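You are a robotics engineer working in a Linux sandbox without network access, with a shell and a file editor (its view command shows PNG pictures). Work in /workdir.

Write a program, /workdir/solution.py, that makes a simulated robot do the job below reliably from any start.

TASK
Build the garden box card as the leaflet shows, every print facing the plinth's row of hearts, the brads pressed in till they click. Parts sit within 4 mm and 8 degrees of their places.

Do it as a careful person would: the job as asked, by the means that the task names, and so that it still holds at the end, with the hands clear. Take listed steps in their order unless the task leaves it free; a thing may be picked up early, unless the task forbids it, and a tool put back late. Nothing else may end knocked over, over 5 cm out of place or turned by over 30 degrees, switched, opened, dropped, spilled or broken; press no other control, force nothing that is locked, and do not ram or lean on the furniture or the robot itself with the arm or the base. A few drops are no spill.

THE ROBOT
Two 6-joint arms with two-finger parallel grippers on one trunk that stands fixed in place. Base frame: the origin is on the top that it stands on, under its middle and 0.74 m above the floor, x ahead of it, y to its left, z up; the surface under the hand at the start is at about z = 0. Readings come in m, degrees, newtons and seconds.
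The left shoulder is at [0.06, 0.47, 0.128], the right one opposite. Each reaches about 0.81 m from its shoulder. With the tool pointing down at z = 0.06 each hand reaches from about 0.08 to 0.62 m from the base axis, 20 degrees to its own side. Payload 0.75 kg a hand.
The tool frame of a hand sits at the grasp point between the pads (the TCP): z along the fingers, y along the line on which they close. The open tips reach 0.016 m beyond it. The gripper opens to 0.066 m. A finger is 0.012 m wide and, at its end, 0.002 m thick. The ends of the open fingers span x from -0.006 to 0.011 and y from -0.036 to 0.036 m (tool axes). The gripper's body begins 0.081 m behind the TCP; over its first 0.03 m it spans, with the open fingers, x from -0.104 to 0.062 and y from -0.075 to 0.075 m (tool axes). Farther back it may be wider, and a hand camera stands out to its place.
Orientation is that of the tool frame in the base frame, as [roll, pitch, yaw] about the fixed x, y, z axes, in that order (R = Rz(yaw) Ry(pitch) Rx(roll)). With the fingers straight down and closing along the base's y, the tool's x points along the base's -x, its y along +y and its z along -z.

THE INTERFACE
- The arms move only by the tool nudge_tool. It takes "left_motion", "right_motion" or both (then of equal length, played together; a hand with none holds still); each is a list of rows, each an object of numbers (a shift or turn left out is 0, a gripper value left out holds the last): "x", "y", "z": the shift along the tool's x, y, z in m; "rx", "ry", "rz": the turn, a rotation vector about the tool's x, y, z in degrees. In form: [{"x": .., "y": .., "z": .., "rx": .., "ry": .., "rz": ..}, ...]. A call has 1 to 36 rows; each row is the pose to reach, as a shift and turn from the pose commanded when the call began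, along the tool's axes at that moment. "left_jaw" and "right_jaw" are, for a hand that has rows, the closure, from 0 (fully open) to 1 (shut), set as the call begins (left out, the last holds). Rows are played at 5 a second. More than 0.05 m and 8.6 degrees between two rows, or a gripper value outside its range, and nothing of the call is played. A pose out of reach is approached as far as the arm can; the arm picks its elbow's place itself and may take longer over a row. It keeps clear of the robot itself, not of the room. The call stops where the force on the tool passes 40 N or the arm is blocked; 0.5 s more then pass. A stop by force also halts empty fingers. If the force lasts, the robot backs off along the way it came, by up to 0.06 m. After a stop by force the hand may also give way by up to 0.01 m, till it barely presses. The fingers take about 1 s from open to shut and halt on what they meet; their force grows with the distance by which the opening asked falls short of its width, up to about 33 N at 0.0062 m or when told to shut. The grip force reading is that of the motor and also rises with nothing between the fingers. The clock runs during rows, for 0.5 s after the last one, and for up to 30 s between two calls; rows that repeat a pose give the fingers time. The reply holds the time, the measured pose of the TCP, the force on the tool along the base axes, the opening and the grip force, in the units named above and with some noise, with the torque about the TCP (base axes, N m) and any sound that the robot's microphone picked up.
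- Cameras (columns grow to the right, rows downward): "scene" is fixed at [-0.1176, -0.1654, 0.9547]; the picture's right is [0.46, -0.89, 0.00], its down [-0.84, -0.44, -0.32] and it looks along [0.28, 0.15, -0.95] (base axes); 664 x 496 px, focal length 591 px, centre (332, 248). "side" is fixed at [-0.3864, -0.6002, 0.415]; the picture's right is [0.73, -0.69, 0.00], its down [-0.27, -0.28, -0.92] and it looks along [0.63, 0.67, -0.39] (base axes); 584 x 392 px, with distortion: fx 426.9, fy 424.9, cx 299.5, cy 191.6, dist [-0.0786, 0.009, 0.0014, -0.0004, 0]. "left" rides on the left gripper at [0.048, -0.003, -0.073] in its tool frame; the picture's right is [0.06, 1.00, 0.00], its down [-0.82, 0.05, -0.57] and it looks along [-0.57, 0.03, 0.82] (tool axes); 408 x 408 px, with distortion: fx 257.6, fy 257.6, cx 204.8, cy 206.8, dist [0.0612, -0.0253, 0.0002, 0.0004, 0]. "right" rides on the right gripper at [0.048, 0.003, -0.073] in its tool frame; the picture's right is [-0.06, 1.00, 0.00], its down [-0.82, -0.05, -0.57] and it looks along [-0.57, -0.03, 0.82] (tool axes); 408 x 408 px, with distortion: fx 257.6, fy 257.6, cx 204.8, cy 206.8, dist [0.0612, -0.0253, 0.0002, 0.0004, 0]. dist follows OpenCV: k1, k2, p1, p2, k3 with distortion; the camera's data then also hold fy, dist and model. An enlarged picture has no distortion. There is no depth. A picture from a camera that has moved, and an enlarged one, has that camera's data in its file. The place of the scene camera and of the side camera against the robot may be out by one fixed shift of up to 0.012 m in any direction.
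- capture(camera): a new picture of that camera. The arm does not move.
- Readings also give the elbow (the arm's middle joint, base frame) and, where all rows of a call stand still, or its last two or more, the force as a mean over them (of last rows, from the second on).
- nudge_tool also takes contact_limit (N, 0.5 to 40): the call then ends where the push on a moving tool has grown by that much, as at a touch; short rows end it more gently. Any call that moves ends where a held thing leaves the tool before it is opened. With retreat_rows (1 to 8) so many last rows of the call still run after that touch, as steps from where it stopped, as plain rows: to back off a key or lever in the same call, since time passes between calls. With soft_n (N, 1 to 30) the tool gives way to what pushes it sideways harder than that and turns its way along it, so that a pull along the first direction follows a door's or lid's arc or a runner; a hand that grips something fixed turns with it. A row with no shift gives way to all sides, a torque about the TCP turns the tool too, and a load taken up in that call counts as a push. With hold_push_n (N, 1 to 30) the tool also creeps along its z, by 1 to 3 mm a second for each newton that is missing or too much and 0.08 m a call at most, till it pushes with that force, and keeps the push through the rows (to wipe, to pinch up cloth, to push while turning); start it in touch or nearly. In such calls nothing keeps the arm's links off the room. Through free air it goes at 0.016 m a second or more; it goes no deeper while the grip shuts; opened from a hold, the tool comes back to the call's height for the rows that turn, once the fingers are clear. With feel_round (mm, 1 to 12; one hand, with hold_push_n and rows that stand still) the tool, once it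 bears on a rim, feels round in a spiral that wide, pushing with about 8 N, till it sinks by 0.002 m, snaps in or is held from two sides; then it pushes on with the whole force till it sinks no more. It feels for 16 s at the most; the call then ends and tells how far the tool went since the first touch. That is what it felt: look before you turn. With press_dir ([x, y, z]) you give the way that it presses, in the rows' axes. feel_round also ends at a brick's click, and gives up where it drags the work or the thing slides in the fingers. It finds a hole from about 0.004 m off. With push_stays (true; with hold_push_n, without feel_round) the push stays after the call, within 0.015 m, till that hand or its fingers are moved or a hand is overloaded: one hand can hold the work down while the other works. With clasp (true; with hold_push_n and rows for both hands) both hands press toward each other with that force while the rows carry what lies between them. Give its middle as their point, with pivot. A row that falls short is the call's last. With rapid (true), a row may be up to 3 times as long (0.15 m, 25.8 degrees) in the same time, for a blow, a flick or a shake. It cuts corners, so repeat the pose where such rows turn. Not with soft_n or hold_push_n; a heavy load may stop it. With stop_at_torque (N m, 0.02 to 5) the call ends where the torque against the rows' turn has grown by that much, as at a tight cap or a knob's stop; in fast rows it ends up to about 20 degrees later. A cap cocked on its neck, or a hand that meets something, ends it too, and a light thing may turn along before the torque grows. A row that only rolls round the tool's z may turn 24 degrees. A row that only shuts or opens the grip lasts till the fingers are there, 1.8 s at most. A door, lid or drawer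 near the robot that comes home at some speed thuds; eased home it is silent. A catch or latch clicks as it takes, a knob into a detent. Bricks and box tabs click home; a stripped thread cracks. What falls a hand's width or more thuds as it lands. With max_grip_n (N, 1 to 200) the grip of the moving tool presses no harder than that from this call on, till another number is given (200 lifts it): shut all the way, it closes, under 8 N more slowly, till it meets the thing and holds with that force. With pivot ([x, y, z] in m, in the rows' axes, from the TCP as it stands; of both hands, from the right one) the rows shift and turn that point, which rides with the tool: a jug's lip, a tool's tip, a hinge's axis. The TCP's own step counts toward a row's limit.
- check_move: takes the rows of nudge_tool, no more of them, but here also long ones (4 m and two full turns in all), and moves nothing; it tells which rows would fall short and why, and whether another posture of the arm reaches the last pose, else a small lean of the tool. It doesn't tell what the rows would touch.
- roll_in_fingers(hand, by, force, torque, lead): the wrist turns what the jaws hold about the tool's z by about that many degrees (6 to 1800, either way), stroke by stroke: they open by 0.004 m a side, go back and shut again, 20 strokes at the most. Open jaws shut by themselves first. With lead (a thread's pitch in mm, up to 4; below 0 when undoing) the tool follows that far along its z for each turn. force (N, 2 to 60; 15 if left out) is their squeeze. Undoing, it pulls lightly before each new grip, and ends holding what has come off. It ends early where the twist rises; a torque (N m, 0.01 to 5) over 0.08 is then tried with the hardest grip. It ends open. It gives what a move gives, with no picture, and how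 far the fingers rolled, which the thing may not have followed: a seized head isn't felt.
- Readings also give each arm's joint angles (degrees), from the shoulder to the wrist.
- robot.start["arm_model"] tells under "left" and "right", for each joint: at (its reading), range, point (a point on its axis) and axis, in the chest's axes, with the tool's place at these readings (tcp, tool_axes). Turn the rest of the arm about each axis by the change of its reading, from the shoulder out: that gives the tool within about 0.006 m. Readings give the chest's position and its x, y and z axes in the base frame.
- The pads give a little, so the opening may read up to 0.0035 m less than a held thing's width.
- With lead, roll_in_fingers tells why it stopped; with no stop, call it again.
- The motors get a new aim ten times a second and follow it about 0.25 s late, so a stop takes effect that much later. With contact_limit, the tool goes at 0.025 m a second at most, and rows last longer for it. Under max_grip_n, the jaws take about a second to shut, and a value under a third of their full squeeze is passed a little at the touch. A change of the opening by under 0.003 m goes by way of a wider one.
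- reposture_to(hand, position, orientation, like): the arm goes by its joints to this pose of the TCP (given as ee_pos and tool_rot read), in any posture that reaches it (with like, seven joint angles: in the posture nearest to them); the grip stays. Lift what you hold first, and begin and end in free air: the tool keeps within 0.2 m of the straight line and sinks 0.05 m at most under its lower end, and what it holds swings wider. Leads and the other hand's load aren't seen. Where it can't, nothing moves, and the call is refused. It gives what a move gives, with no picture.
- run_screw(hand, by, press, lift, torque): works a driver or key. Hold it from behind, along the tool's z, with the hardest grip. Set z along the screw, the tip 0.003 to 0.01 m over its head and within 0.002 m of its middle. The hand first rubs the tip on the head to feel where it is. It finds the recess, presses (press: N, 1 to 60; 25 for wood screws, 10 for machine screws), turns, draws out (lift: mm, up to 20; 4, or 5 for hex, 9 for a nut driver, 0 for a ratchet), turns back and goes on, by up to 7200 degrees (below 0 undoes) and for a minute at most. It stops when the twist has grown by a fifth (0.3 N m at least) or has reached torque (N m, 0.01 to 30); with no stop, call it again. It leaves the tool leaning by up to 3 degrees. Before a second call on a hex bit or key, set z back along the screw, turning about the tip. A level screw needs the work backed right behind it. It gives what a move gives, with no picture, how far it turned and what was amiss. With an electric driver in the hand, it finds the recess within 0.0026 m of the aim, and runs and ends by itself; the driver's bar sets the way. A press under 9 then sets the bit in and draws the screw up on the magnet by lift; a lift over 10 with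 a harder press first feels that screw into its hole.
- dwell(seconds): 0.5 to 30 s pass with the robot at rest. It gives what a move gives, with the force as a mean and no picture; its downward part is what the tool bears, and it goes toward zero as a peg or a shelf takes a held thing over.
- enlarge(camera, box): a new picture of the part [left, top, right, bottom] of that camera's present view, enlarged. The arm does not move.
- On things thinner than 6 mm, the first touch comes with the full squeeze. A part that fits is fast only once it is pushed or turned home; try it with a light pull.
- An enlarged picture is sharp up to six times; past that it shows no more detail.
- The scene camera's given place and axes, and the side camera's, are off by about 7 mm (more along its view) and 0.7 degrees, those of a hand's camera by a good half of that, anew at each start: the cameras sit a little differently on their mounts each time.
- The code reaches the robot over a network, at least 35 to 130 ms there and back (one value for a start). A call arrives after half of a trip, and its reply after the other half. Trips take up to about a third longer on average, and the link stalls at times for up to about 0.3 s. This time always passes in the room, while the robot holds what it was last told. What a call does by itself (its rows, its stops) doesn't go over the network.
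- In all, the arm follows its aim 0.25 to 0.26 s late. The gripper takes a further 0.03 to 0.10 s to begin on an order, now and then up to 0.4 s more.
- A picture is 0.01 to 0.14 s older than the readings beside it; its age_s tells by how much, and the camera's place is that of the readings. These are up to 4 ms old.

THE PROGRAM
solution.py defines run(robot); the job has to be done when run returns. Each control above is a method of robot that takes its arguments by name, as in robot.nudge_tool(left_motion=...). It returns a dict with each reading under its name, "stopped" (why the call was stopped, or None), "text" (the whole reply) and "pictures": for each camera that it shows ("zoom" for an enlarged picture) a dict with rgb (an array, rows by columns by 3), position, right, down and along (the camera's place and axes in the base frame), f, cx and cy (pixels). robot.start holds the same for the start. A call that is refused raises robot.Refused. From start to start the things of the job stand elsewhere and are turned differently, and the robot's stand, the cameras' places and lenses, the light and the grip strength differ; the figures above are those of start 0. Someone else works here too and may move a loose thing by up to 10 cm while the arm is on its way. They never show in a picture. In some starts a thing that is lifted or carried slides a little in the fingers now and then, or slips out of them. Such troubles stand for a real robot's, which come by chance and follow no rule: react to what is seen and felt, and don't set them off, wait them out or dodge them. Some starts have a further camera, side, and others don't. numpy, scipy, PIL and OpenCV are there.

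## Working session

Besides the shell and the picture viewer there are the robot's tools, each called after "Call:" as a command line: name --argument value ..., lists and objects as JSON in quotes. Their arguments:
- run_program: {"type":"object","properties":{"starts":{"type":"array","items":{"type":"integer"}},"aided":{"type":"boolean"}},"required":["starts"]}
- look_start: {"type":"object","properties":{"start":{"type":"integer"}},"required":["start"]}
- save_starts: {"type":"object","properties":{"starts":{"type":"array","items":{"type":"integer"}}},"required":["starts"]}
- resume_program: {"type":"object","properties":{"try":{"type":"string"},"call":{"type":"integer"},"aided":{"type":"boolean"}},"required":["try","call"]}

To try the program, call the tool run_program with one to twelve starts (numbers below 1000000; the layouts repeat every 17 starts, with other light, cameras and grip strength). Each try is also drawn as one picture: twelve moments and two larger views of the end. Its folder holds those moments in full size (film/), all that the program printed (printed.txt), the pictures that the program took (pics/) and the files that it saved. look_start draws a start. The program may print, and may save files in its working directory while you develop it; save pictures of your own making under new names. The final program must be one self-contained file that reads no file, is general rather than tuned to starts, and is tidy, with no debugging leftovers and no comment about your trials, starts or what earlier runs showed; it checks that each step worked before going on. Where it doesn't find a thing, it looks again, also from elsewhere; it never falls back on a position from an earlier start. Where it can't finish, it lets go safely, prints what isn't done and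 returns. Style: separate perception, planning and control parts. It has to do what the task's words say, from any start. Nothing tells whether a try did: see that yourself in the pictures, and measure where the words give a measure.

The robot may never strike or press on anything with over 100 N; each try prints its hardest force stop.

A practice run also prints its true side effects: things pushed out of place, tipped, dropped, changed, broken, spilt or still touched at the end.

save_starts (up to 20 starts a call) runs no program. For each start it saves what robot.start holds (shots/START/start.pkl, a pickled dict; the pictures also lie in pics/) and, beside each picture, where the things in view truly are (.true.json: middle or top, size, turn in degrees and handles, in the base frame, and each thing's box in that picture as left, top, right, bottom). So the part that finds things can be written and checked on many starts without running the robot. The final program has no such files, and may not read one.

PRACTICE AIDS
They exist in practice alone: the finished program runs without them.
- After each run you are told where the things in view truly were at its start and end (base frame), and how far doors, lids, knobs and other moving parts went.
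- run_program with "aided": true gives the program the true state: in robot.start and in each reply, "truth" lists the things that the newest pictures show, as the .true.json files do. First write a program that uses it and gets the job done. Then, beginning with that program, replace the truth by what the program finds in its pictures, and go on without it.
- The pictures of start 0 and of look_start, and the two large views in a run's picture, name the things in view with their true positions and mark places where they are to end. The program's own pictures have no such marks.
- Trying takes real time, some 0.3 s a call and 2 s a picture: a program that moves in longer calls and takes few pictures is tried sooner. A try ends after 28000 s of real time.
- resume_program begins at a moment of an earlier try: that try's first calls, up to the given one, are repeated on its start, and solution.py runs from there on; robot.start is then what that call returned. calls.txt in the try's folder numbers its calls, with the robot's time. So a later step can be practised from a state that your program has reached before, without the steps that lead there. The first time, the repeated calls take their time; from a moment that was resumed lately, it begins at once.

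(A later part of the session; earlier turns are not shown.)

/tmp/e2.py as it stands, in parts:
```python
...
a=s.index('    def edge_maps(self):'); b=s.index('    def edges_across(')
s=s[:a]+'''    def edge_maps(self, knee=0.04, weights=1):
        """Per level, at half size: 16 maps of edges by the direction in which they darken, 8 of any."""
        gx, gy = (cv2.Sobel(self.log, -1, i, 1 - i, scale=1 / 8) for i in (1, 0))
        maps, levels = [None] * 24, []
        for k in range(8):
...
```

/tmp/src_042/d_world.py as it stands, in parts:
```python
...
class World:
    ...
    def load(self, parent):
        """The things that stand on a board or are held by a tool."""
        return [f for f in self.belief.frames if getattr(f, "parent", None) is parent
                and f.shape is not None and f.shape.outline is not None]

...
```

Call:
run_program --starts '[132,133,134,135,136,137,138,139,140,141,142,143]'

```text
start 132: the program ran to its end; ended at 1001 s after 636 calls; force stops 0; side effects: none; picture: runs/042_start132/film.png
truly, at the start (base frame, m): slotted plinth middle [0.217, 0.003, 0.009], turned 89.0 degrees; sky panel middle [0.149, 0.269, 0.065], turned -91.0 degrees; tree cut-out middle [0.254, -0.255, 0.057], turned -90.0 degrees; cloud cut-out middle [0.254, -0.325, 0.058], turned -90.0 degrees; sun cut-out middle [0.254, -0.185, 0.062], turned -90.0 degrees; hill strip middle [0.109, 0.27, 0.038], turned -91.0 degrees; pink flower cut-out middle [0.2, -0.281, 0.041], turned -90.0 degrees; orange flower cut-out middle [0.2, -0.333, 0.044], turned -90.0 degrees; butterfly cut-out middle [0.2, -0.229, 0.047], turned -90.0 degrees; red flower cut-out middle [0.2, -0.177, 0.039], turned -90.0 degrees; meadow strip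 middle [0.067, 0.271, 0.028], turned -91.0 degrees; hello banner middle [0.025, 0.271, 0.022], turned -91.0 degrees; dotted side wall middle [0.193, 0.269, 0.071], turned -91.0 degrees; dotted side wall middle [0.235, 0.268, 0.071], turned -91.0 degrees; roof strip middle [0.114, -0.255, 0.03], turned -90.0 degrees; pink brad middle [0.32, -0.121, 0.009], turned -4.0 degrees
truly, at the end (base frame, m): slotted plinth middle [0.189, 0.06, 0.009], turned -89.0 degrees; sky panel middle [0.244, 0.062, 0.063], turned -89.0 degrees; tree cut-out middle [0.219, 0.104, 0.055], turned -89.0 degrees; cloud cut-out middle [0.222, 0.06, 0.056], turned -89.0 degrees; sun cut-out middle [0.223, 0.016, 0.06], turned -88.0 degrees; hill strip middle [0.2, 0.06, 0.036], turned -89.0 degrees; pink flower cut-out middle [0.177, 0.111, 0.039], turned -89.0 degrees; orange flower cut-out middle [0.178, 0.077, 0.042], turned -89.0 degrees; butterfly cut-out middle [0.179, 0.043, 0.045], turned -89.0 degrees; red flower cut-out middle [0.179, 0.009, 0.037], turned -89.0 degrees; meadow strip middle [0.156, 0.059, 0.026], turned -89.0 degrees; hello banner middle [0.134, 0.059, 0.02], turned -89.0 degrees; dotted side wall middle [0.187, 0.134, 0.069], turned -179.0 degrees; dotted side wall middle [0.191, -0.014, 0.069], turned -179.0 degrees; roof strip middle [0.19, 0.059, 0.128], turned 91.0 degrees; pink brad middle [0.188, 0.104, 0.131], turned 128.0 degrees
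The box card is built.

start 133: the program ran to its end; ended at 1142 s after 652 calls; force stops 0; side effects: none; picture: runs/042_start133/film.png
truly, at the start (base frame, m): slotted plinth middle [0.22, 0.065, 0.009], turned 14.0 degrees; sky panel middle [0.152, 0.264, 0.065], turned -88.0 degrees; tree cut-out middle [0.254, -0.255, 0.057], turned -90.0 degrees; cloud cut-out middle [0.254, -0.325, 0.058], turned -90.0 degrees; sun cut-out middle [0.254, -0.185, 0.062], turned -90.0 degrees; hill strip middle [0.112, 0.262, 0.038], turned -88.0 degrees; pink flower cut-out middle [0.2, -0.281, 0.041], turned -90.0 degrees; orange flower cut-out middle [0.2, -0.333, 0.044], turned -90.0 degrees; butterfly cut-out middle [0.2, -0.229, 0.047], turned -90.0 degrees; red flower cut-out middle [0.2, -0.177, 0.039], turned -90.0 degrees; meadow strip middle [0.07, 0.26, 0.028], turned -88.0 degrees; hello banner middle [0.028, 0.258, 0.022], turned -88.0 degrees; dotted side wall middle [0.196, 0.265, 0.071], turned -88.0 degrees; dotted side wall middle [0.237, 0.267, 0.071], turned -88.0 degrees; roof strip middle [0.114, -0.255, 0.03], turned -90.0 degrees; pink brad middle [0.295, -0.349, 0.009], turned 140.0 degrees
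truly, at the end (base frame, m): slotted plinth middle [0.185, 0.059, 0.009], turned -90.0 degrees; sky panel middle [0.24, 0.059, 0.063], turned -90.0 degrees; tree cut-out middle [0.217, 0.103, 0.055], turned -90.0 degrees; cloud cut-out middle [0.218, 0.059, 0.056], turned -90.0 degrees; sun cut-out middle [0.218, 0.015, 0.06], turned -90.0 degrees; hill strip middle [0.196, 0.059, 0.036], turned -90.0 degrees; pink flower cut-out middle [0.174, 0.11, 0.039], turned -90.0 degrees; orange flower cut-out middle [0.174, 0.076, 0.042], turned -90.0 degrees; butterfly cut-out middle [0.174, 0.042, 0.045], turned -90.0 degrees; red flower cut-out middle [0.174, 0.008, 0.037], turned -90.0 degrees; meadow strip middle [0.152, 0.059, 0.026], turned -90.0 degrees; hello banner middle [0.13, 0.06, 0.02], turned -90.0 degrees; dotted side wall middle [0.186, 0.133, 0.069], turned 180.0 degrees; dotted side wall middle [0.185, -0.015, 0.069], turned 180.0 degrees; roof strip middle [0.186, 0.059, 0.128], turned 90.0 degrees; pink brad middle [0.186, 0.059, 0.131], turned -10.0 degrees
The box card is built.

start 134: the program ran to its end; ended at 1222 s after 660 calls; force stops 0; side effects: none; picture: runs/042_start134/film.png
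truly, at the start (base frame, m): slotted plinth middle [0.217, 0.057, 0.009], turned 35.0 degrees; sky panel middle [0.17, 0.265, 0.065], turned -90.0 degrees; tree cut-out middle [0.254, -0.255, 0.057], turned -90.0 degrees; cloud cut-out middle [0.254, -0.325, 0.058], turned -90.0 degrees; sun cut-out middle [0.254, -0.185, 0.062], turned -90.0 degrees; hill strip middle [0.129, 0.265, 0.038], turned -90.0 degrees; pink flower cut-out middle [0.2, -0.281, 0.041], turned -90.0 degrees; orange flower cut-out middle [0.2, -0.333, 0.044], turned -90.0 degrees; butterfly cut-out middle [0.2, -0.229, 0.047], turned -90.0 degrees; red flower cut-out middle [0.2, -0.177, 0.039], turned -90.0 degrees; meadow strip middle [0.087, 0.265, 0.028], turned -90.0 degrees; hello banner middle [0.045, 0.265, 0.022], turned -90.0 degrees; dotted side wall middle [0.213, 0.265, 0.071], turned -90.0 degrees; dotted side wall middle [0.255, 0.265, 0.071], turned -90.0 degrees; roof strip middle [0.114, -0.255, 0.03], turned -90.0 degrees; pink brad middle [0.334, -0.326, 0.009], turned -53.0 degrees
truly, at the end (base frame, m): slotted plinth middle [0.199, 0.065, 0.009], turned -88.0 degrees; sky panel middle [0.254, 0.067, 0.063], turned -88.0 degrees; tree cut-out middle [0.229, 0.11, 0.055], turned -88.0 degrees; cloud cut-out middle [0.232, 0.066, 0.056], turned -88.0 degrees; sun cut-out middle [0.233, 0.022, 0.06], turned -88.0 degrees; hill strip middle [0.21, 0.066, 0.036], turned -88.0 degrees; pink flower cut-out middle [0.186, 0.116, 0.039], turned -88.0 degrees; orange flower cut-out middle [0.187, 0.081, 0.042], turned -88.0 degrees; butterfly cut-out middle [0.188, 0.048, 0.045], turned -89.0 degrees; red flower cut-out middle [0.189, 0.013, 0.037], turned -89.0 degrees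; meadow strip middle [0.166, 0.064, 0.026], turned -88.0 degrees; hello banner middle [0.144, 0.064, 0.02], turned -88.0 degrees; dotted side wall middle [0.196, 0.139, 0.069], turned -178.0 degrees; dotted side wall middle [0.201, -0.009, 0.069], turned -178.0 degrees; roof strip middle [0.199, 0.066, 0.128], turned 92.0 degrees; pink brad middle [0.2, 0.021, 0.131], turned -157.0 degrees
The box card is built.

start 135: the program ran to its end; ended at 1049 s after 646 calls; force stops 0; side effects: none; picture: runs/042_start135/film.png
truly, at the start (base frame, m): slotted plinth middle [0.191, 0.043, 0.009], turned -23.0 degrees; sky panel middle [0.169, 0.269, 0.065], turned -90.0 degrees; tree cut-out middle [0.254, -0.255, 0.057], turned -90.0 degrees; cloud cut-out middle [0.254, -0.325, 0.058], turned -90.0 degrees; sun cut-out middle [0.254, -0.185, 0.062], turned -90.0 degrees; hill strip middle [0.129, 0.269, 0.038], turned -90.0 degrees; pink flower cut-out middle [0.2, -0.281, 0.041], turned -90.0 degrees; orange flower cut-out middle [0.2, -0.333, 0.044], turned -90.0 degrees; butterfly cut-out middle [0.2, -0.229, 0.047], turned -90.0 degrees; red flower cut-out middle [0.2, -0.177, 0.039], turned -90.0 degrees; meadow strip middle [0.087, 0.268, 0.028], turned -90.0 degrees; hello banner middle [0.045, 0.268, 0.022], turned -90.0 degrees; dotted side wall middle [0.213, 0.269, 0.071], turned -90.0 degrees; dotted side wall middle [0.255, 0.27, 0.071], turned -90.0 degrees; roof strip middle [0.114, -0.255, 0.03], turned -90.0 degrees; pink brad middle [0.188, -0.083, 0.009], turned -9.0 degrees
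truly, at the end (base frame, m): slotted plinth middle [0.191, 0.056, 0.009], turned -90.0 degrees; sky panel middle [0.246, 0.056, 0.063], turned -90.0 degrees; tree cut-out middle [0.222, 0.101, 0.055], turned -90.0 degrees; cloud cut-out middle [0.224, 0.056, 0.056], turned -90.0 degrees; sun cut-out middle [0.224, 0.012, 0.06], turned -90.0 degrees; hill strip middle [0.201, 0.056, 0.036], turned -90.0 degrees; pink flower cut-out middle [0.18, 0.107, 0.039], turned -90.0 degrees; orange flower cut-out middle [0.18, 0.073, 0.042], turned -90.0 degrees; butterfly cut-out middle [0.179, 0.039, 0.045], turned -90.0 degrees; red flower cut-out middle [0.179, 0.005, 0.037], turned -90.0 degrees; meadow strip middle [0.157, 0.057, 0.026], turned -90.0 degrees; hello banner middle [0.135, 0.057, 0.02], turned -90.0 degrees; dotted side wall middle [0.191, 0.13, 0.069], turned 180.0 degrees; dotted side wall middle [0.191, -0.018, 0.069], turned 180.0 degrees; roof strip middle [0.191, 0.056, 0.128], turned 90.0 degrees; pink brad middle [0.191, 0.011, 0.131], turned -124.0 degrees
The box card is built.

start 136: the program ran to its end; ended at 1147 s after 669 calls; force stops 0; side effects: none; picture: runs/042_start136/film.png
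truly, at the start (base frame, m): slotted plinth middle [0.22, 0.023, 0.009], turned -174.0 degrees; sky panel middle [0.158, 0.27, 0.065], turned -92.0 degrees; tree cut-out middle [0.246, -0.258, 0.057], turned -87.0 degrees; cloud cut-out middle [0.249, -0.328, 0.058], turned -87.0 degrees; sun cut-out middle [0.242, -0.188, 0.062], turned -87.0 degrees; hill strip middle [0.118, 0.271, 0.038], turned -92.0 degrees; pink flower cut-out middle [0.193, -0.287, 0.041], turned -87.0 degrees; orange flower cut-out middle [0.195, -0.339, 0.044], turned -87.0 degrees; butterfly cut-out middle [0.191, -0.235, 0.047], turned -87.0 degrees; red flower cut-out middle [0.188, -0.183, 0.039], turned -87.0 degrees; meadow strip middle [0.076, 0.273, 0.028], turned -92.0 degrees; hello banner middle [0.034, 0.274, 0.022], turned -92.0 degrees; dotted side wall middle [0.201, 0.268, 0.071], turned -92.0 degrees; dotted side wall middle [0.243, 0.266, 0.071], turned -92.0 degrees; roof strip middle [0.106, -0.265, 0.03], turned -87.0 degrees; pink brad middle [0.049, 0.119, 0.009], turned -52.0 degrees
truly, at the end (base frame, m): slotted plinth middle [0.183, 0.061, 0.009], turned -92.0 degrees; sky panel middle [0.238, 0.059, 0.063], turned -92.0 degrees; tree cut-out middle [0.216, 0.104, 0.055], turned -92.0 degrees; cloud cut-out middle [0.216, 0.059, 0.056], turned -92.0 degrees; sun cut-out middle [0.215, 0.015, 0.06], turned -92.0 degrees; hill strip middle [0.194, 0.06, 0.036], turned -92.0 degrees; pink flower cut-out middle [0.174, 0.112, 0.039], turned -92.0 degrees; orange flower cut-out middle [0.173, 0.078, 0.042], turned -92.0 degrees; butterfly cut-out middle [0.172, 0.044, 0.045], turned -91.0 degrees; red flower cut-out middle [0.171, 0.01, 0.037], turned -92.0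 degrees; meadow strip middle [0.15, 0.062, 0.026], turned -92.0 degrees; hello banner middle [0.128, 0.063, 0.02], turned -92.0 degrees; dotted side wall middle [0.185, 0.135, 0.069], turned 178.0 degrees; dotted side wall middle [0.181, -0.013, 0.069], turned 178.0 degrees; roof strip middle [0.183, 0.061, 0.128], turned 88.0 degrees; pink brad middle [0.184, 0.106, 0.131], turned -115.0 degrees
The box card is built.

start 137: the program ran to its end; ended at 1064 s after 658 calls; force stops 0; side effects: none; picture: runs/042_start137/film.png
truly, at the start (base frame, m): slotted plinth middle [0.2, 0.042, 0.009], turned 38.0 degrees; sky panel middle [0.159, 0.256, 0.065], turned -86.0 degrees; tree cut-out middle [0.248, -0.257, 0.057], turned -87.0 degrees; cloud cut-out middle [0.251, -0.326, 0.058], turned -87.0 degrees; sun cut-out middle [0.245, -0.187, 0.062], turned -87.0 degrees; hill strip middle [0.118, 0.253, 0.038], turned -86.0 degrees; pink flower cut-out middle [0.195, -0.285, 0.041], turned -87.0 degrees; orange flower cut-out middle [0.198, -0.337, 0.044], turned -87.0 degrees; butterfly cut-out middle [0.193, -0.233, 0.047], turned -87.0 degrees; red flower cut-out middle [0.19, -0.181, 0.039], turned -87.0 degrees; meadow strip middle [0.076, 0.25, 0.028], turned -86.0 degrees; hello banner middle [0.034, 0.247, 0.022], turned -86.0 degrees; dotted side wall middle [0.202, 0.259, 0.071], turned -86.0 degrees; dotted side wall middle [0.244, 0.262, 0.071], turned -86.0 degrees; roof strip middle [0.108, -0.263, 0.03], turned -87.0 degrees; pink brad middle [0.25, -0.413, 0.009], turned -30.0 degrees
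truly, at the end (base frame, m): slotted plinth middle [0.188, 0.059, 0.009], turned -89.0 degrees; sky panel middle [0.243, 0.06, 0.063], turned -89.0 degrees; tree cut-out middle [0.22, 0.104, 0.055], turned -89.0 degrees; cloud cut-out middle [0.221, 0.059, 0.056], turned -89.0 degrees; sun cut-out middle [0.221, 0.015, 0.06], turned -89.0 degrees; hill strip middle [0.199, 0.059, 0.036], turned -89.0 degrees; pink flower cut-out middle [0.176, 0.11, 0.039], turned -90.0 degrees; orange flower cut-out middle [0.177, 0.076, 0.042], turned -89.0 degrees; butterfly cut-out middle [0.177, 0.042, 0.045], turned -89.0 degrees; red flower cut-out middle [0.178, 0.008, 0.037], turned -89.0 degrees; meadow strip middle [0.155, 0.059, 0.026], turned -89.0 degrees; hello banner middle [0.133, 0.059, 0.02], turned -89.0 degrees; dotted side wall middle [0.187, 0.133, 0.069], turned -179.0 degrees; dotted side wall middle [0.189, -0.015, 0.069], turned -179.0 degrees; roof strip middle [0.187, 0.059, 0.128], turned -89.0 degrees; pink brad middle [0.187, 0.059, 0.131], turned 121.0 degrees
The box card is built.

start 138: the program ran to its end; ended at 1003 s after 611 calls; force stops 0; side effects: none; picture: runs/042_start138/film.png
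truly, at the start (base frame, m): slotted plinth middle [0.202, 0.071, 0.009], turned -27.0 degrees; sky panel middle [0.169, 0.311, 0.065], turned -86.0 degrees; tree cut-out middle [0.254, -0.205, 0.057], turned -90.0 degrees; cloud cut-out middle [0.254, -0.275, 0.058], turned -90.0 degrees; sun cut-out middle [0.254, -0.135, 0.062], turned -90.0 degrees; hill strip middle [0.129, 0.308, 0.038], turned -86.0 degrees; pink flower cut-out middle [0.2, -0.231, 0.041], turned -90.0 degrees; orange flower cut-out middle [0.2, -0.283, 0.044], turned -90.0 degrees; butterfly cut-out middle [0.2, -0.179, 0.047], turned -90.0 degrees; red flower cut-out middle [0.2, -0.127, 0.039], turned -90.0 degrees; meadow strip middle [0.087, 0.305, 0.028], turned -86.0 degrees; hello banner middle [0.045, 0.302, 0.022], turned -86.0 degrees; dotted side wall middle [0.212, 0.314, 0.071], turned -86.0 degrees; dotted side wall middle [0.254, 0.317, 0.071], turned -86.0 degrees; roof strip middle [0.114, -0.205, 0.03], turned -90.0 degrees; pink brad middle [0.082, -0.068, 0.009], turned 167.0 degrees
truly, at the end (base frame, m): slotted plinth middle [0.185, 0.056, 0.009], turned -90.0 degrees; sky panel middle [0.24, 0.057, 0.063], turned -89.0 degrees; tree cut-out middle [0.217, 0.1, 0.055], turned -89.0 degrees; cloud cut-out middle [0.218, 0.056, 0.056], turned -90.0 degrees; sun cut-out middle [0.218, 0.012, 0.06], turned -89.0 degrees; hill strip middle [0.196, 0.056, 0.036], turned -90.0 degrees; pink flower cut-out middle [0.173, 0.107, 0.039], turned -90.0 degrees; orange flower cut-out middle [0.174, 0.073, 0.042], turned -90.0 degrees; butterfly cut-out middle [0.174, 0.039, 0.045], turned -90.0 degrees; red flower cut-out middle [0.174, 0.005, 0.037], turned -90.0 degrees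; meadow strip middle [0.152, 0.055, 0.026], turned -90.0 degrees; hello banner middle [0.13, 0.056, 0.02], turned -90.0 degrees; dotted side wall middle [0.184, 0.13, 0.069], turned -180.0 degrees; dotted side wall middle [0.185, -0.018, 0.069], turned -180.0 degrees; roof strip middle [0.185, 0.057, 0.128], turned -90.0 degrees; pink brad middle [0.184, 0.102, 0.131], turned 136.0 degrees
The box card is built.

start 139: the program ran to its end; ended at 1118 s after 697 calls; force stops 0; side effects: none; picture: runs/042_start139/film.png
truly, at the start (base frame, m): slotted plinth middle [0.173, 0.005, 0.009], turned -13.0 degrees; sky panel middle [0.17, 0.265, 0.065], turned -90.0 degrees; tree cut-out middle [0.25, -0.266, 0.057], turned -88.0 degrees; cloud cut-out middle [0.252, -0.335, 0.058], turned -88.0 degrees; sun cut-out middle [0.247, -0.196, 0.062], turned -88.0 degrees; hill strip middle [0.129, 0.265, 0.038], turned -90.0 degrees; pink flower cut-out middle [0.197, -0.294, 0.041], turned -88.0 degrees; orange flower cut-out middle [0.199, -0.346, 0.044], turned -88.0 degrees; butterfly cut-out middle [0.195, -0.242, 0.047], turned -88.0 degrees; red flower cut-out middle [0.193, -0.19, 0.039], turned -88.0 degrees; meadow strip middle [0.087, 0.265, 0.028], turned -90.0 degrees; hello banner middle [0.045, 0.265, 0.022], turned -90.0 degrees; dotted side wall middle [0.213, 0.265, 0.071], turned -90.0 degrees; dotted side wall middle [0.255, 0.265, 0.071], turned -90.0 degrees; roof strip middle [0.11, -0.271, 0.03], turned -88.0 degrees; pink brad middle [0.09, -0.119, 0.009], turned 135.0 degrees
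truly, at the end (base frame, m): slotted plinth middle [0.19, 0.058, 0.009], turned -91.0 degrees; sky panel middle [0.243, 0.058, 0.063], turned -91.0 degrees; tree cut-out middle [0.222, 0.102, 0.055], turned -91.0 degrees; cloud cut-out middle [0.222, 0.058, 0.056], turned -91.0 degrees; sun cut-out middle [0.223, 0.014, 0.06], turned -91.0 degrees; hill strip middle [0.201, 0.058, 0.036], turned -90.0 degrees; pink flower cut-out middle [0.18, 0.109, 0.039], turned -90.0 degrees; orange flower cut-out middle [0.179, 0.075, 0.042], turned -91.0 degrees; butterfly cut-out middle [0.179, 0.042, 0.045], turned -91.0 degrees; red flower cut-out middle [0.179, 0.007, 0.037], turned -90.0 degrees; meadow strip middle [0.157, 0.059, 0.026], turned -91.0 degrees; hello banner middle [0.135, 0.059, 0.02], turned -91.0 degrees; dotted side wall middle [0.192, 0.133, 0.069], turned 179.0 degrees; dotted side wall middle [0.19, -0.016, 0.069], turned 180.0 degrees; roof strip middle [0.191, 0.058, 0.128], turned 89.0 degrees; pink brad middle [0.19, 0.013, 0.131], turned 44.0 degrees
The box card is built.

start 140: the program ran to its end; ended at 1076 s after 650 calls; force stops 0; side effects: none; picture: runs/042_start140/film.png
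truly, at the start (base frame, m): slotted plinth middle [0.215, 0.03, 0.009], turned 74.0 degrees; sky panel middle [0.167, 0.272, 0.065], turned -87.0 degrees; tree cut-out middle [0.254, -0.257, 0.057], turned -90.0 degrees; cloud cut-out middle [0.254, -0.327, 0.058], turned -90.0 degrees; sun cut-out middle [0.253, -0.187, 0.062], turned -90.0 degrees; hill strip middle [0.126, 0.27, 0.038], turned -87.0 degrees; pink flower cut-out middle [0.2, -0.283, 0.041], turned -90.0 degrees; orange flower cut-out middle [0.2, -0.335, 0.044], turned -90.0 degrees; butterfly cut-out middle [0.199, -0.231, 0.047], turned -90.0 degrees; red flower cut-out middle [0.199, -0.179, 0.039], turned -90.0 degrees; meadow strip middle [0.084, 0.268, 0.028], turned -87.0 degrees; hello banner middle [0.042, 0.266, 0.022], turned -87.0 degrees; dotted side wall middle [0.21, 0.274, 0.071], turned -87.0 degrees; dotted side wall middle [0.252, 0.276, 0.071], turned -87.0 degrees; roof strip middle [0.114, -0.258, 0.03], turned -90.0 degrees; pink brad middle [-0.003, 0.138, 0.009], turned -119.0 degrees
truly, at the end (base frame, m): slotted plinth middle [0.188, 0.059, 0.009], turned -89.0 degrees; sky panel middle [0.245, 0.06, 0.063], turned -89.0 degrees; tree cut-out middle [0.219, 0.103, 0.055], turned -89.0 degrees; cloud cut-out middle [0.221, 0.059, 0.056], turned -89.0 degrees; sun cut-out middle [0.222, 0.015, 0.06], turned -89.0 degrees; hill strip middle [0.199, 0.059, 0.036], turned -89.0 degrees; pink flower cut-out middle [0.176, 0.109, 0.039], turned -89.0 degrees; orange flower cut-out middle [0.177, 0.075, 0.042], turned -89.0 degrees; butterfly cut-out middle [0.177, 0.041, 0.045], turned -89.0 degrees; red flower cut-out middle [0.178, 0.007, 0.037], turned -89.0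 degrees; meadow strip middle [0.155, 0.058, 0.026], turned -89.0 degrees; hello banner middle [0.133, 0.058, 0.02], turned -89.0 degrees; dotted side wall middle [0.187, 0.133, 0.069], turned -179.0 degrees; dotted side wall middle [0.19, -0.015, 0.069], turned -179.0 degrees; roof strip middle [0.189, 0.059, 0.128], turned 91.0 degrees; pink brad middle [0.188, 0.104, 0.131], turned -147.0 degrees
The box card is built.

start 141: the program ran to its end; ended at 1085 s after 680 calls; force stops 0; side effects: none; picture: runs/042_start141/film.png
truly, at the start (base frame, m): slotted plinth middle [0.149, 0.048, 0.009], turned -74.0 degrees; sky panel middle [0.17, 0.265, 0.065], turned -90.0 degrees; tree cut-out middle [0.244, -0.263, 0.057], turned -89.0 degrees; cloud cut-out middle [0.245, -0.333, 0.058], turned -89.0 degrees; sun cut-out middle [0.243, -0.193, 0.062], turned -89.0 degrees; hill strip middle [0.129, 0.265, 0.038], turned -90.0 degrees; pink flower cut-out middle [0.191, -0.29, 0.041], turned -89.0 degrees; orange flower cut-out middle [0.192, -0.342, 0.044], turned -89.0 degrees; butterfly cut-out middle [0.19, -0.238, 0.047], turned -89.0 degrees; red flower cut-out middle [0.189, -0.186, 0.039], turned -89.0 degrees; meadow strip middle [0.087, 0.265, 0.028], turned -90.0 degrees; hello banner middle [0.045, 0.265, 0.022], turned -90.0 degrees; dotted side wall middle [0.213, 0.265, 0.071], turned -90.0 degrees; dotted side wall middle [0.255, 0.265, 0.071], turned -90.0 degrees; roof strip middle [0.104, -0.265, 0.03], turned -89.0 degrees; pink brad middle [0.298, -0.195, 0.009], turned -168.0 degrees
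truly, at the end (base frame, m): slotted plinth middle [0.18, 0.057, 0.009], turned -91.0 degrees; sky panel middle [0.235, 0.057, 0.063], turned -91.0 degrees; tree cut-out middle [0.212, 0.1, 0.055], turned -91.0 degrees; cloud cut-out middle [0.213, 0.056, 0.056], turned -91.0 degrees; sun cut-out middle [0.212, 0.012, 0.06], turned -91.0 degrees; hill strip middle [0.191, 0.057, 0.036], turned -91.0 degrees; pink flower cut-out middle [0.17, 0.108, 0.039], turned -91.0 degrees; orange flower cut-out middle [0.169, 0.074, 0.042], turned -91.0 degrees; butterfly cut-out middle [0.169, 0.04, 0.045], turned -91.0 degrees; red flower cut-out middle [0.169, 0.006, 0.037], turned -91.0 degrees; meadow strip middle [0.147, 0.057, 0.026], turned -91.0 degrees; hello banner middle [0.125, 0.058, 0.02], turned -91.0 degrees; dotted side wall middle [0.181, 0.131, 0.069], turned 179.0 degrees; dotted side wall middle [0.18, -0.017, 0.069], turned 179.0 degrees; roof strip middle [0.181, 0.057, 0.128], turned -91.0 degrees; pink brad middle [0.181, 0.057, 0.131], turned -53.0 degrees
The box card is built.

start 142: the program ran to its end; ended at 1201 s after 685 calls; force stops 0; side effects: none; picture: runs/042_start142/film.png
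truly, at the start (base frame, m): slotted plinth middle [0.169, 0.024, 0.009], turned -72.0 degrees; sky panel middle [0.17, 0.259, 0.065], turned -89.0 degrees; tree cut-out middle [0.25, -0.256, 0.057], turned -85.0 degrees; cloud cut-out middle [0.256, -0.325, 0.058], turned -85.0 degrees; sun cut-out middle [0.244, -0.186, 0.062], turned -85.0 degrees; hill strip middle [0.13, 0.258, 0.038], turned -89.0 degrees; pink flower cut-out middle [0.199, -0.286, 0.041], turned -85.0 degrees; orange flower cut-out middle [0.203, -0.338, 0.044], turned -85.0 degrees; butterfly cut-out middle [0.194, -0.234, 0.047], turned -85.0 degrees; red flower cut-out middle [0.19, -0.182, 0.039], turned -85.0 degrees; meadow strip middle [0.088, 0.257, 0.028], turned -89.0 degrees; hello banner middle [0.046, 0.257, 0.022], turned -89.0 degrees; dotted side wall middle [0.214, 0.259, 0.071], turned -89.0 degrees; dotted side wall middle [0.256, 0.26, 0.071], turned -89.0 degrees; roof strip middle [0.111, -0.267, 0.03], turned -85.0 degrees; pink brad middle [0.293, -0.293, 0.009], turned -11.0 degrees
truly, at the end (base frame, m): slotted plinth middle [0.186, 0.056, 0.009], turned -89.0 degrees; sky panel middle [0.243, 0.057, 0.063], turned -89.0 degrees; tree cut-out middle [0.217, 0.1, 0.055], turned -89.0 degrees; cloud cut-out middle [0.219, 0.056, 0.056], turned -89.0 degrees; sun cut-out middle [0.22, 0.012, 0.06], turned -89.0 degrees; hill strip middle [0.197, 0.056, 0.036], turned -89.0 degrees; pink flower cut-out middle [0.175, 0.106, 0.039], turned -89.0 degrees; orange flower cut-out middle [0.175, 0.073, 0.042], turned -89.0 degrees; butterfly cut-out middle [0.176, 0.038, 0.045], turned -89.0 degrees; red flower cut-out middle [0.176, 0.004, 0.037], turned -89.0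 degrees; meadow strip middle [0.153, 0.055, 0.026], turned -89.0 degrees; hello banner middle [0.131, 0.055, 0.02], turned -89.0 degrees; dotted side wall middle [0.186, 0.13, 0.069], turned -179.0 degrees; dotted side wall middle [0.188, -0.018, 0.069], turned -179.0 degrees; roof strip middle [0.186, 0.056, 0.128], turned 91.0 degrees; pink brad middle [0.187, 0.011, 0.131], turned 79.0 degrees
Stopped: a brad cannot be found
Not done: brad 3, checking the card

start 143: the program ran to its end; ended at 1031 s after 630 calls; force stops 0; side effects: none; picture: runs/042_start143/film.png
truly, at the start (base frame, m): slotted plinth middle [0.201, 0.049, 0.009], turned 141.0 degrees; sky panel middle [0.162, 0.258, 0.065], turned -93.0 degrees; tree cut-out middle [0.248, -0.268, 0.057], turned -88.0 degrees; cloud cut-out middle [0.251, -0.338, 0.058], turned -88.0 degrees; sun cut-out middle [0.246, -0.198, 0.062], turned -88.0 degrees; hill strip middle [0.122, 0.26, 0.038], turned -93.0 degrees; pink flower cut-out middle [0.196, -0.296, 0.041], turned -88.0 degrees; orange flower cut-out middle [0.197, -0.348, 0.044], turned -88.0 degrees; butterfly cut-out middle [0.194, -0.244, 0.047], turned -88.0 degrees; red flower cut-out middle [0.192, -0.192, 0.039], turned -88.0 degrees; meadow strip middle [0.08, 0.262, 0.028], turned -93.0 degrees; hello banner middle [0.038, 0.265, 0.022], turned -93.0 degrees; dotted side wall middle [0.206, 0.256, 0.071], turned -93.0 degrees; dotted side wall middle [0.248, 0.253, 0.071], turned -93.0 degrees; roof strip middle [0.109, -0.273, 0.03], turned -88.0 degrees; pink brad middle [0.222, -0.112, 0.009], turned -76.0 degrees
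truly, at the end (base frame, m): slotted plinth middle [0.191, 0.061, 0.009], turned -90.0 degrees; sky panel middle [0.249, 0.06, 0.063], turned -90.0 degrees; tree cut-out middle [0.224, 0.105, 0.055], turned -90.0 degrees; cloud cut-out middle [0.223, 0.06, 0.056], turned -90.0 degrees; sun cut-out middle [0.224, 0.016, 0.06], turned -90.0 degrees; hill strip middle [0.202, 0.061, 0.036], turned -90.0 degrees; pink flower cut-out middle [0.181, 0.111, 0.039], turned -90.0 degrees; orange flower cut-out middle [0.181, 0.077, 0.042], turned -90.0 degrees; butterfly cut-out middle [0.18, 0.043, 0.045], turned -90.0 degrees; red flower cut-out middle [0.18, 0.009, 0.037], turned -90.0 degrees; meadow strip middle [0.158, 0.06, 0.026], turned -90.0 degrees; hello banner middle [0.136, 0.061, 0.02], turned -90.0 degrees; dotted side wall middle [0.192, 0.135, 0.069], turned 180.0 degrees; dotted side wall middle [0.191, -0.013, 0.069], turned 180.0 degrees; roof strip middle [0.191, 0.06, 0.128], turned 90.0 degrees; pink brad middle [0.191, 0.015, 0.131], turned -88.0 degrees
The box card is built.
```

```bash
cd /workdir; cmp solution.py /tmp/final_042.py && echo same; ls runs/042_start142/film; tail -5 runs/042_start142/calls.txt
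```

```text
same
00_0s.png
01_41s.png
02_79s.png
03_130s.png
04_190s.png
05_267s.png
06_434s.png
07_597s.png
08_781s.png
09_912s.png
10_1069s.png
11_1201s.png
681 1191.6 s nudge_tool
682 1193.3 s nudge_tool
683 1194.3 s nudge_tool
684 1199.8 s nudge_tool
685 1201.0 s nudge_tool
```

View /workdir/runs/042_start142/film.png

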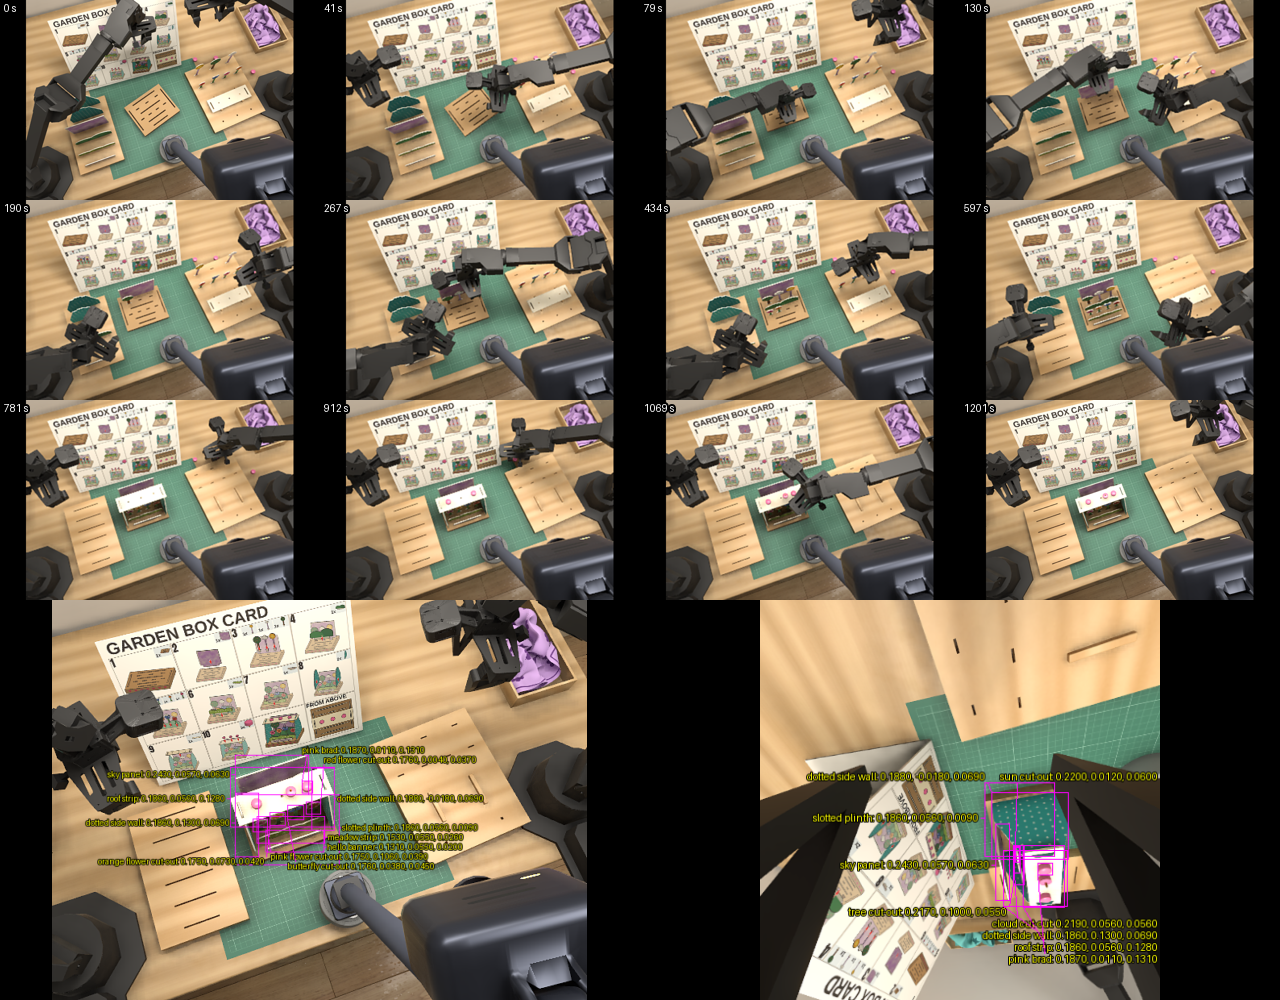

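```bash
cd /workdir; awk '$2>905 && $2<1030' runs/042_start142/calls.txt | tr '\n' ';' | sed 's/ s / /g; s/nudge_tool/n/g; s/enlarge/E/g'; echo; ls runs/042_start142/pics | grep png | tail -48 | tr '\n' ' '; python3 - <<'EOF'
import json,glob
for f in sorted(glob.glob('/workdir/runs/042_start142/pics/*.json'))[-48:]:
    d=json.load(open(f));print(f.split('/')[-1][:3],d['position'],round(d['f']),end=' | ')
EOF
```

```text
566 905.9 n;567 906.9 n;568 906.9 E;569 908.4 n;570 908.5 E;571 909.6 n;572 911.4 n;573 912.1 n;574 913.5 n;575 914.8 n;576 916.0 n;577 917.0 n;578 922.1 n;579 922.2 E;580 928.0 n;581 928.8 reposture_to;582 930.3 n;583 931.3 n;584 934.6 n;585 941.2 n;586 941.3 E;587 941.9 E;588 948.7 n;589 948.7 E;590 949.3 E;591 958.9 n;592 960.6 n;593 960.7 E;594 961.2 E;595 970.9 n;596 973.9 n;597 973.9 E;598 974.6 E;599 981.7 n;600 989.0 n;601 989.0 E;602 989.5 E;603 999.0 n;604 999.0 E;605 999.7 E;606 1008.6 n;607 1009.9 n;608 1010.0 E;609 1010.5 E;610 1014.1 n;611 1014.1 E;612 1014.7 E;613 1022.0 n;614 1022.0 E;615 1028.4 n;616 1028.4 E;617 1029.0 E;
638_zoom.png 639_zoom.png 641_zoom.png 642_zoom.png 646_zoom.png 647_zoom.png 650_zoom.png 651_zoom.png 654_zoom.png 655_zoom.png 657_zoom.png 658_zoom.png 661_zoom.png 662_zoom.png 665_zoom.png 666_zoom.png 668_zoom.png 670_zoom.png 671_zoom.png 673_zoom.png 674_zoom.png 676_zoom.png 677_zoom.png 679_zoom.png 680_zoom.png 684_zoom.png 685_zoom.png 687_zoom.png 688_zoom.png 691_zoom.png 692_zoom.png 695_zoom.png 696_zoom.png 697_zoom.png 699_zoom.png 701_zoom.png 704_zoom.png 708_zoom.png 711_zoom.png 713_zoom.png 715_zoom.png 718_zoom.png 720_zoom.png 723_zoom.png 726_zoom.png 729_zoom.png 731_zoom.png 734_zoom.png 638 [0.2537, 0.1809, 0.2373] 265 | 639 [0.2537, 0.1809, 0.2372] 1291 | 641 [0.045, 0.0779, 0.173] 265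 | 642 [0.045, 0.078, 0.1729] 1254 | 646 [0.2972, -0.0021, 0.2474] 265 | 647 [0.2972, -0.0022, 0.2474] 1291 | 650 [0.1399, -0.0585, 0.2493] 265 | 651 [0.1398, -0.0584, 0.2492] 1291 | 654 [0.043, -0.0362, 0.1754] 265 | 655 [0.043, -0.0362, 0.1752] 1243 | 657 [0.2668, -0.0818, 0.2301] 265 | 658 [0.2669, -0.0817, 0.2303] 1291 | 661 [0.0672, 0.1148, 0.2553] 265 | 662 [0.0672, 0.1148, 0.2554] 1291 | 665 [0.3001, 0.0614, 0.2555] 265 | 666 [0.3, 0.0615, 0.2554] 1291 | 668 [-0.1138, 0.1087, 0.9754] 650 | 670 [0.352, 0.1268, 0.1739] 265 | 671 [0.352, 0.1267, 0.174] 1255 | 673 [0.0833, 0.1015, 0.2221] 265 | 674 [0.0834, 0.1015, 0.222] 1291 | 676 [0.3584, 0.0253, 0.1803] 265 | 677 [0.3584, 0.0254, 0.1804] 1217 | 679 [0.191, -0.068, 0.2413] 265 | 680 [0.191, -0.068, 0.2415] 1291 | 684 [0.0785, -0.035, 0.2302] 265 | 685 [0.0786, -0.0349, 0.2302] 1291 | 687 [0.2969, -0.0946, 0.1778] 265 | 688 [0.2969, -0.0946, 0.1776] 1246 | 691 [0.1185, 0.1142, 0.2563] 265 | 692 [0.1185, 0.1143, 0.2564] 1291 | 695 [0.3538, 0.0367, 0.1884] 265 | 696 [0.3537, 0.0366, 0.1885] 1210 | 697 [0.5191, -0.7241, 0.516] 401 | 699 [0.0849, -0.1585, 0.2642] 265 | 701 [0.2707, -0.3475, 0.2632] 265 | 704 [0.0619, 0.1854, 0.2605] 265 | 708 [0.0032, -0.3387, 0.266] 265 | 711 [0.2436, 0.1387, 0.2548] 265 | 713 [0.1943, 0.3635, 0.2555] 265 | 715 [-0.0044, 0.3462, 0.2594] 265 | 718 [0.0131, -0.09, 0.2635] 265 | 720 [0.1987, -0.279, 0.2637] 265 | 723 [-0.0005, 0.1122, 0.2622] 265 | 726 [-0.0695, -0.2731, 0.2659] 265 | 729 [0.1818, 0.0659, 0.2623] 265 | 731 [0.1312, 0.2918, 0.2611] 265 | 734 [-0.066, 0.2731, 0.2613] 265 | 
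```

```bash
cd /workdir; python3 - <<'EOF'
import json,glob,cv2,numpy as np
fs=[f for f in sorted(glob.glob('/workdir/runs/042_start142/pics/*.png')) if 590<=int(f.split('/')[-1][:3])<=647]
print([f.split('/')[-1][:3] for f in fs])
ims=[]
for f in fs[:24]:
    im=cv2.resize(cv2.imread(f),(320,320));cv2.putText(im,f.split('/')[-1][:3],(4,18),0,.6,(0,255,255),2);ims.append(im)
while len(ims)%6: ims.append(ims[0]*0)
cv2.imwrite('v/a.png',np.vstack([np.hstack(ims[k:k+6]) for k in range(0,len(ims),6)]))
EOF
```

```text
['593', '595', '604', '606', '611', '614', '616', '619', '621', '631', '638', '639', '641', '642', '646', '647']
```

View /workdir/v/a.png

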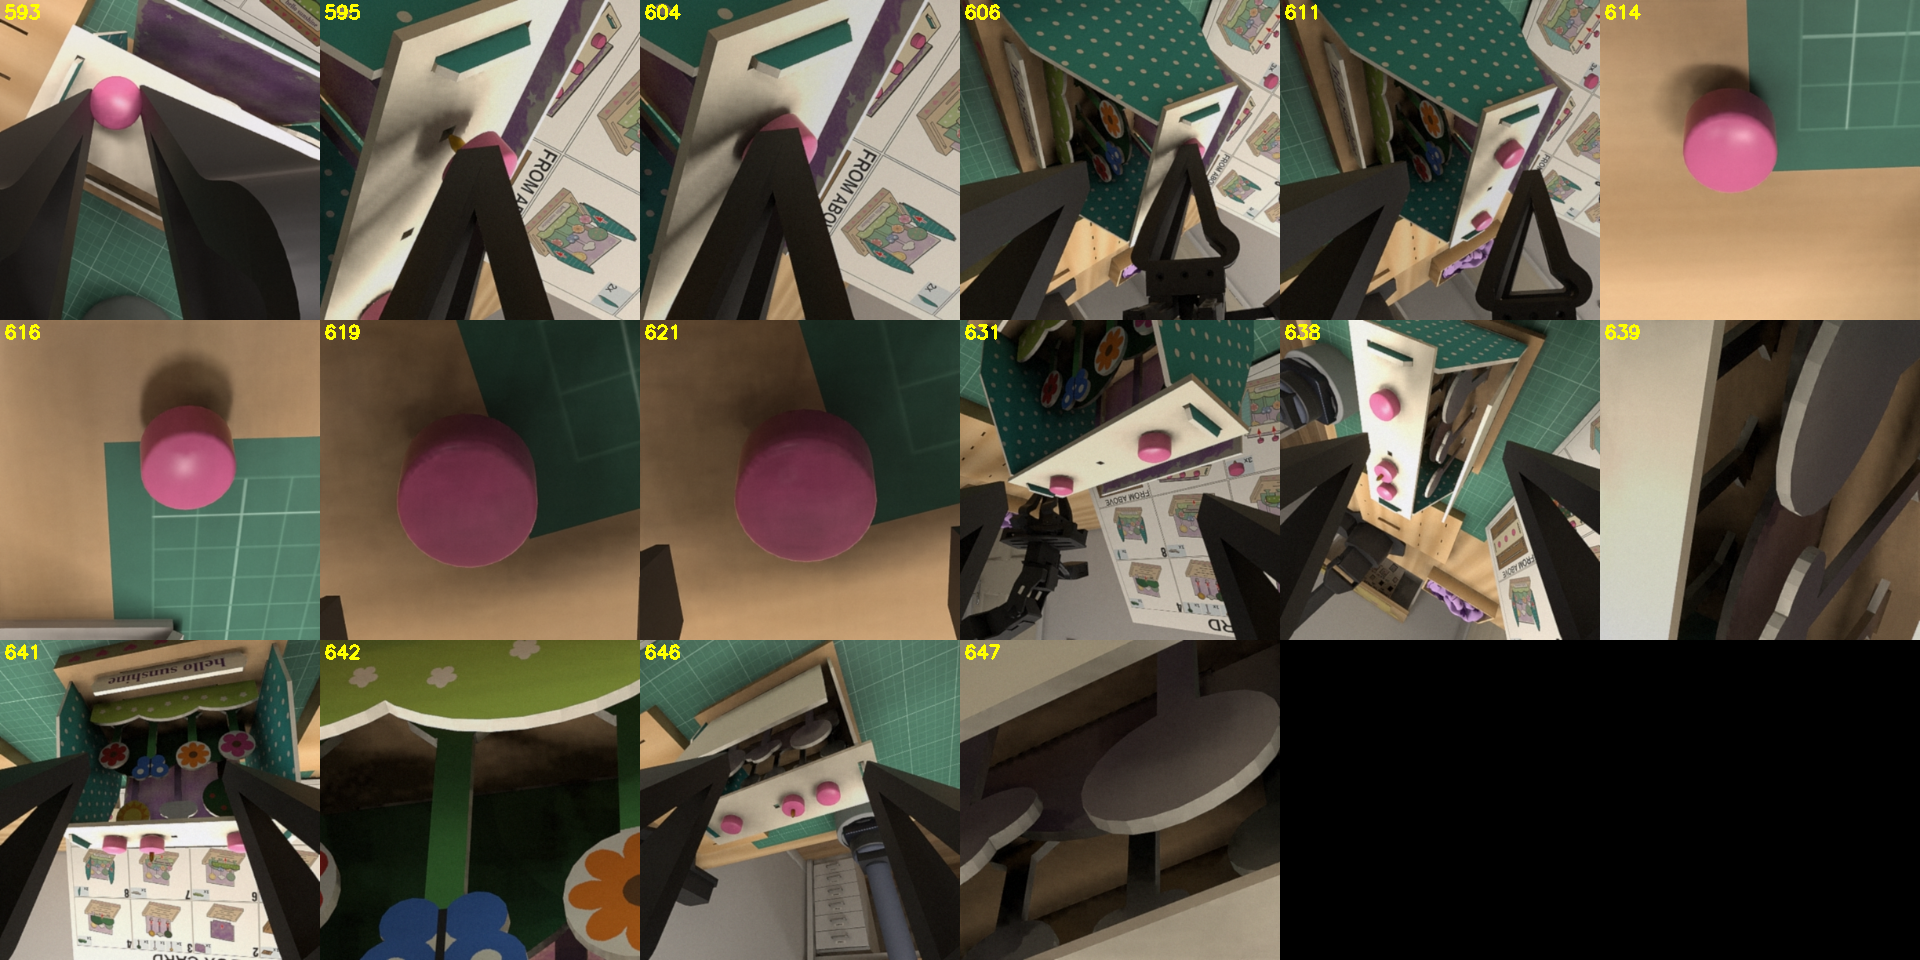

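```bash
cd /workdir; python3 - <<'EOF'
import glob,cv2,numpy as np
ims=[]
for s in range(132,144):
    fs=sorted(glob.glob(f'runs/042_start{s}/pics/*.png'));f=fs[-1] if s!=142 else 'runs/042_start142/pics/646_zoom.png'
    im=cv2.resize(cv2.imread(f),(470,470),interpolation=cv2.INTER_CUBIC);im=((im/255.)**.75*255).astype(np.uint8)[::-1,::-1].copy();cv2.putText(im,str(s),(4,22),0,.8,(0,255,255),2);ims.append(im)
cv2.imwrite('v/a.png',np.vstack([np.hstack(ims[k:k+4]) for k in range(0,12,4)]))
EOF
grep -n "BRAD\|PIN\|UPRIGHT\|ROOF" src/b_models.py; grep -n "def brad_at_rest" -A12 src/b_models.py; grep -n "def brad_shape" -A22 src/b_models.py; grep -n "def roof_shape" -A14 src/b_models.py
```

```text
159:ROOF_ON_RACK = shift(0, -36 * MM, 13 * MM)
160:ROOF_ON_WALLS = shift(z=111 * MM)
162:ROOF_SLOTS = np.array([(-74, 0, 0), (74, 0, 0)]) * MM
163:BRAD_HOLES = (-45 * MM, 0.0, 45 * MM)
201:    for x in BRAD_HOLES:
207:BRAD_RINGS = np.array([(0, -8), (0.8, -8), (1.7, -4.5), (1.7, 0), (9, 0), (9, 7.5), (5.8, 10), (0, 10)])
208:PIN = 8 * MM
217:    bands = np.diff(BRAD_RINGS, axis=0)
218:    for k, ((radius, z), (widening, rise)) in enumerate(zip(BRAD_RINGS, bands)):
233:    depth = (BRAD_RINGS[:, 0] * abs(np.sin(tilt)) - BRAD_RINGS[:, 1] * np.cos(tilt)).max() * MM
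238:UPRIGHT, LEANING, LYING, UPTURNED = np.radians([0, 44, 90, 180])
230:def brad_at_rest(x, y, level, tilt, azimuth):
231-    """A brad on a level top, its head tipped by `tilt` toward `azimuth` and centred over x, y."""
232-    axes = turn(z=azimuth) @ turn(y=tilt)
233-    depth = (BRAD_RINGS[:, 0] * abs(np.sin(tilt)) - BRAD_RINGS[:, 1] * np.cos(tilt)).max() * MM
234-    return shift(*(np.array([x, y]) - 4.5 * MM * axes[:2, 2]), level + depth) @ axes
235-
236-
237-# A brad rests balanced on its pin, leaning on pin and rim, on the side of its head, or pin up.
238-UPRIGHT, LEANING, LYING, UPTURNED = np.radians([0, 44, 90, 180])
239-
240-
241-def leaflet_shape():
242-    return board(420, 298, 4, 5)
211:def brad_shape(count=60):
212-    """A brad; its origin is the middle of the head's underside, and the pin points along -z."""
213-    shape = Shape(oval(0, 0, 9), 8, 10)
214-    angles = np.arange(count) * 2 * np.pi / count
215-    outward, before, after = (np.c_[np.cos(angles + a), np.sin(angles + a), 0 * angles]
216-                              for a in np.array([0, -1, 1]) * np.pi / count)
217-    bands = np.diff(BRAD_RINGS, axis=0)
218-    for k, ((radius, z), (widening, rise)) in enumerate(zip(BRAD_RINGS, bands)):
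219-        if radius > 2:
220-            below = bands[k - 1, 1] * outward - bands[k - 1, 0] * UP
221-            shape.add(radius * outward + z * UP, np.cross(UP, outward), outward, unit(below),
222-                      unit(rise * outward - widening * UP), Shape.SMOOTH)
223-        for part in np.linspace(0, 1, int(rise / 0.55) + 1, endpoint=False)[1:6 if z < 0 else None]:
224-            shape.add((radius + part * widening) * outward + (z + part * rise) * UP,
225-                      unit(widening * outward + rise * UP), outward, unit(rise * before - widening * UP),
226-                      unit(rise * after - widening * UP), Shape.SMOOTH)
227-    return shape
228-
229-
230-def brad_at_rest(x, y, level, tilt, azimuth):
231-    """A brad on a level top, its head tipped by `tilt` toward `azimuth` and centred over x, y."""
232-    axes = turn(z=azimuth) @ turn(y=tilt)
233-    depth = (BRAD_RINGS[:, 0] * abs(np.sin(tilt)) - BRAD_RINGS[:, 1] * np.cos(tilt)).max() * MM
197:def roof_shape():
198-    shape = board(168, 52, 3, 4)
199-    for x in (-74, 74):
200-        shape.add_rim(rectangle(x, 0, 4, 29.4), 0, hole=True, spacing=2.5)
201-    for x in BRAD_HOLES:
202-        shape.add_rim(rectangle(x / MM, 0, 4.4, 4.4), 0, hole=True, spacing=2.2)
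203-    return shape
204-
205-
206-# Radius and height of a brad's rings, from the pin's tip to the top of the head.
207-BRAD_RINGS = np.array([(0, -8), (0.8, -8), (1.7, -4.5), (1.7, 0), (9, 0), (9, 7.5), (5.8, 10), (0, 10)])
208-PIN = 8 * MM
209-
210-
211-def brad_shape(count=60):
```

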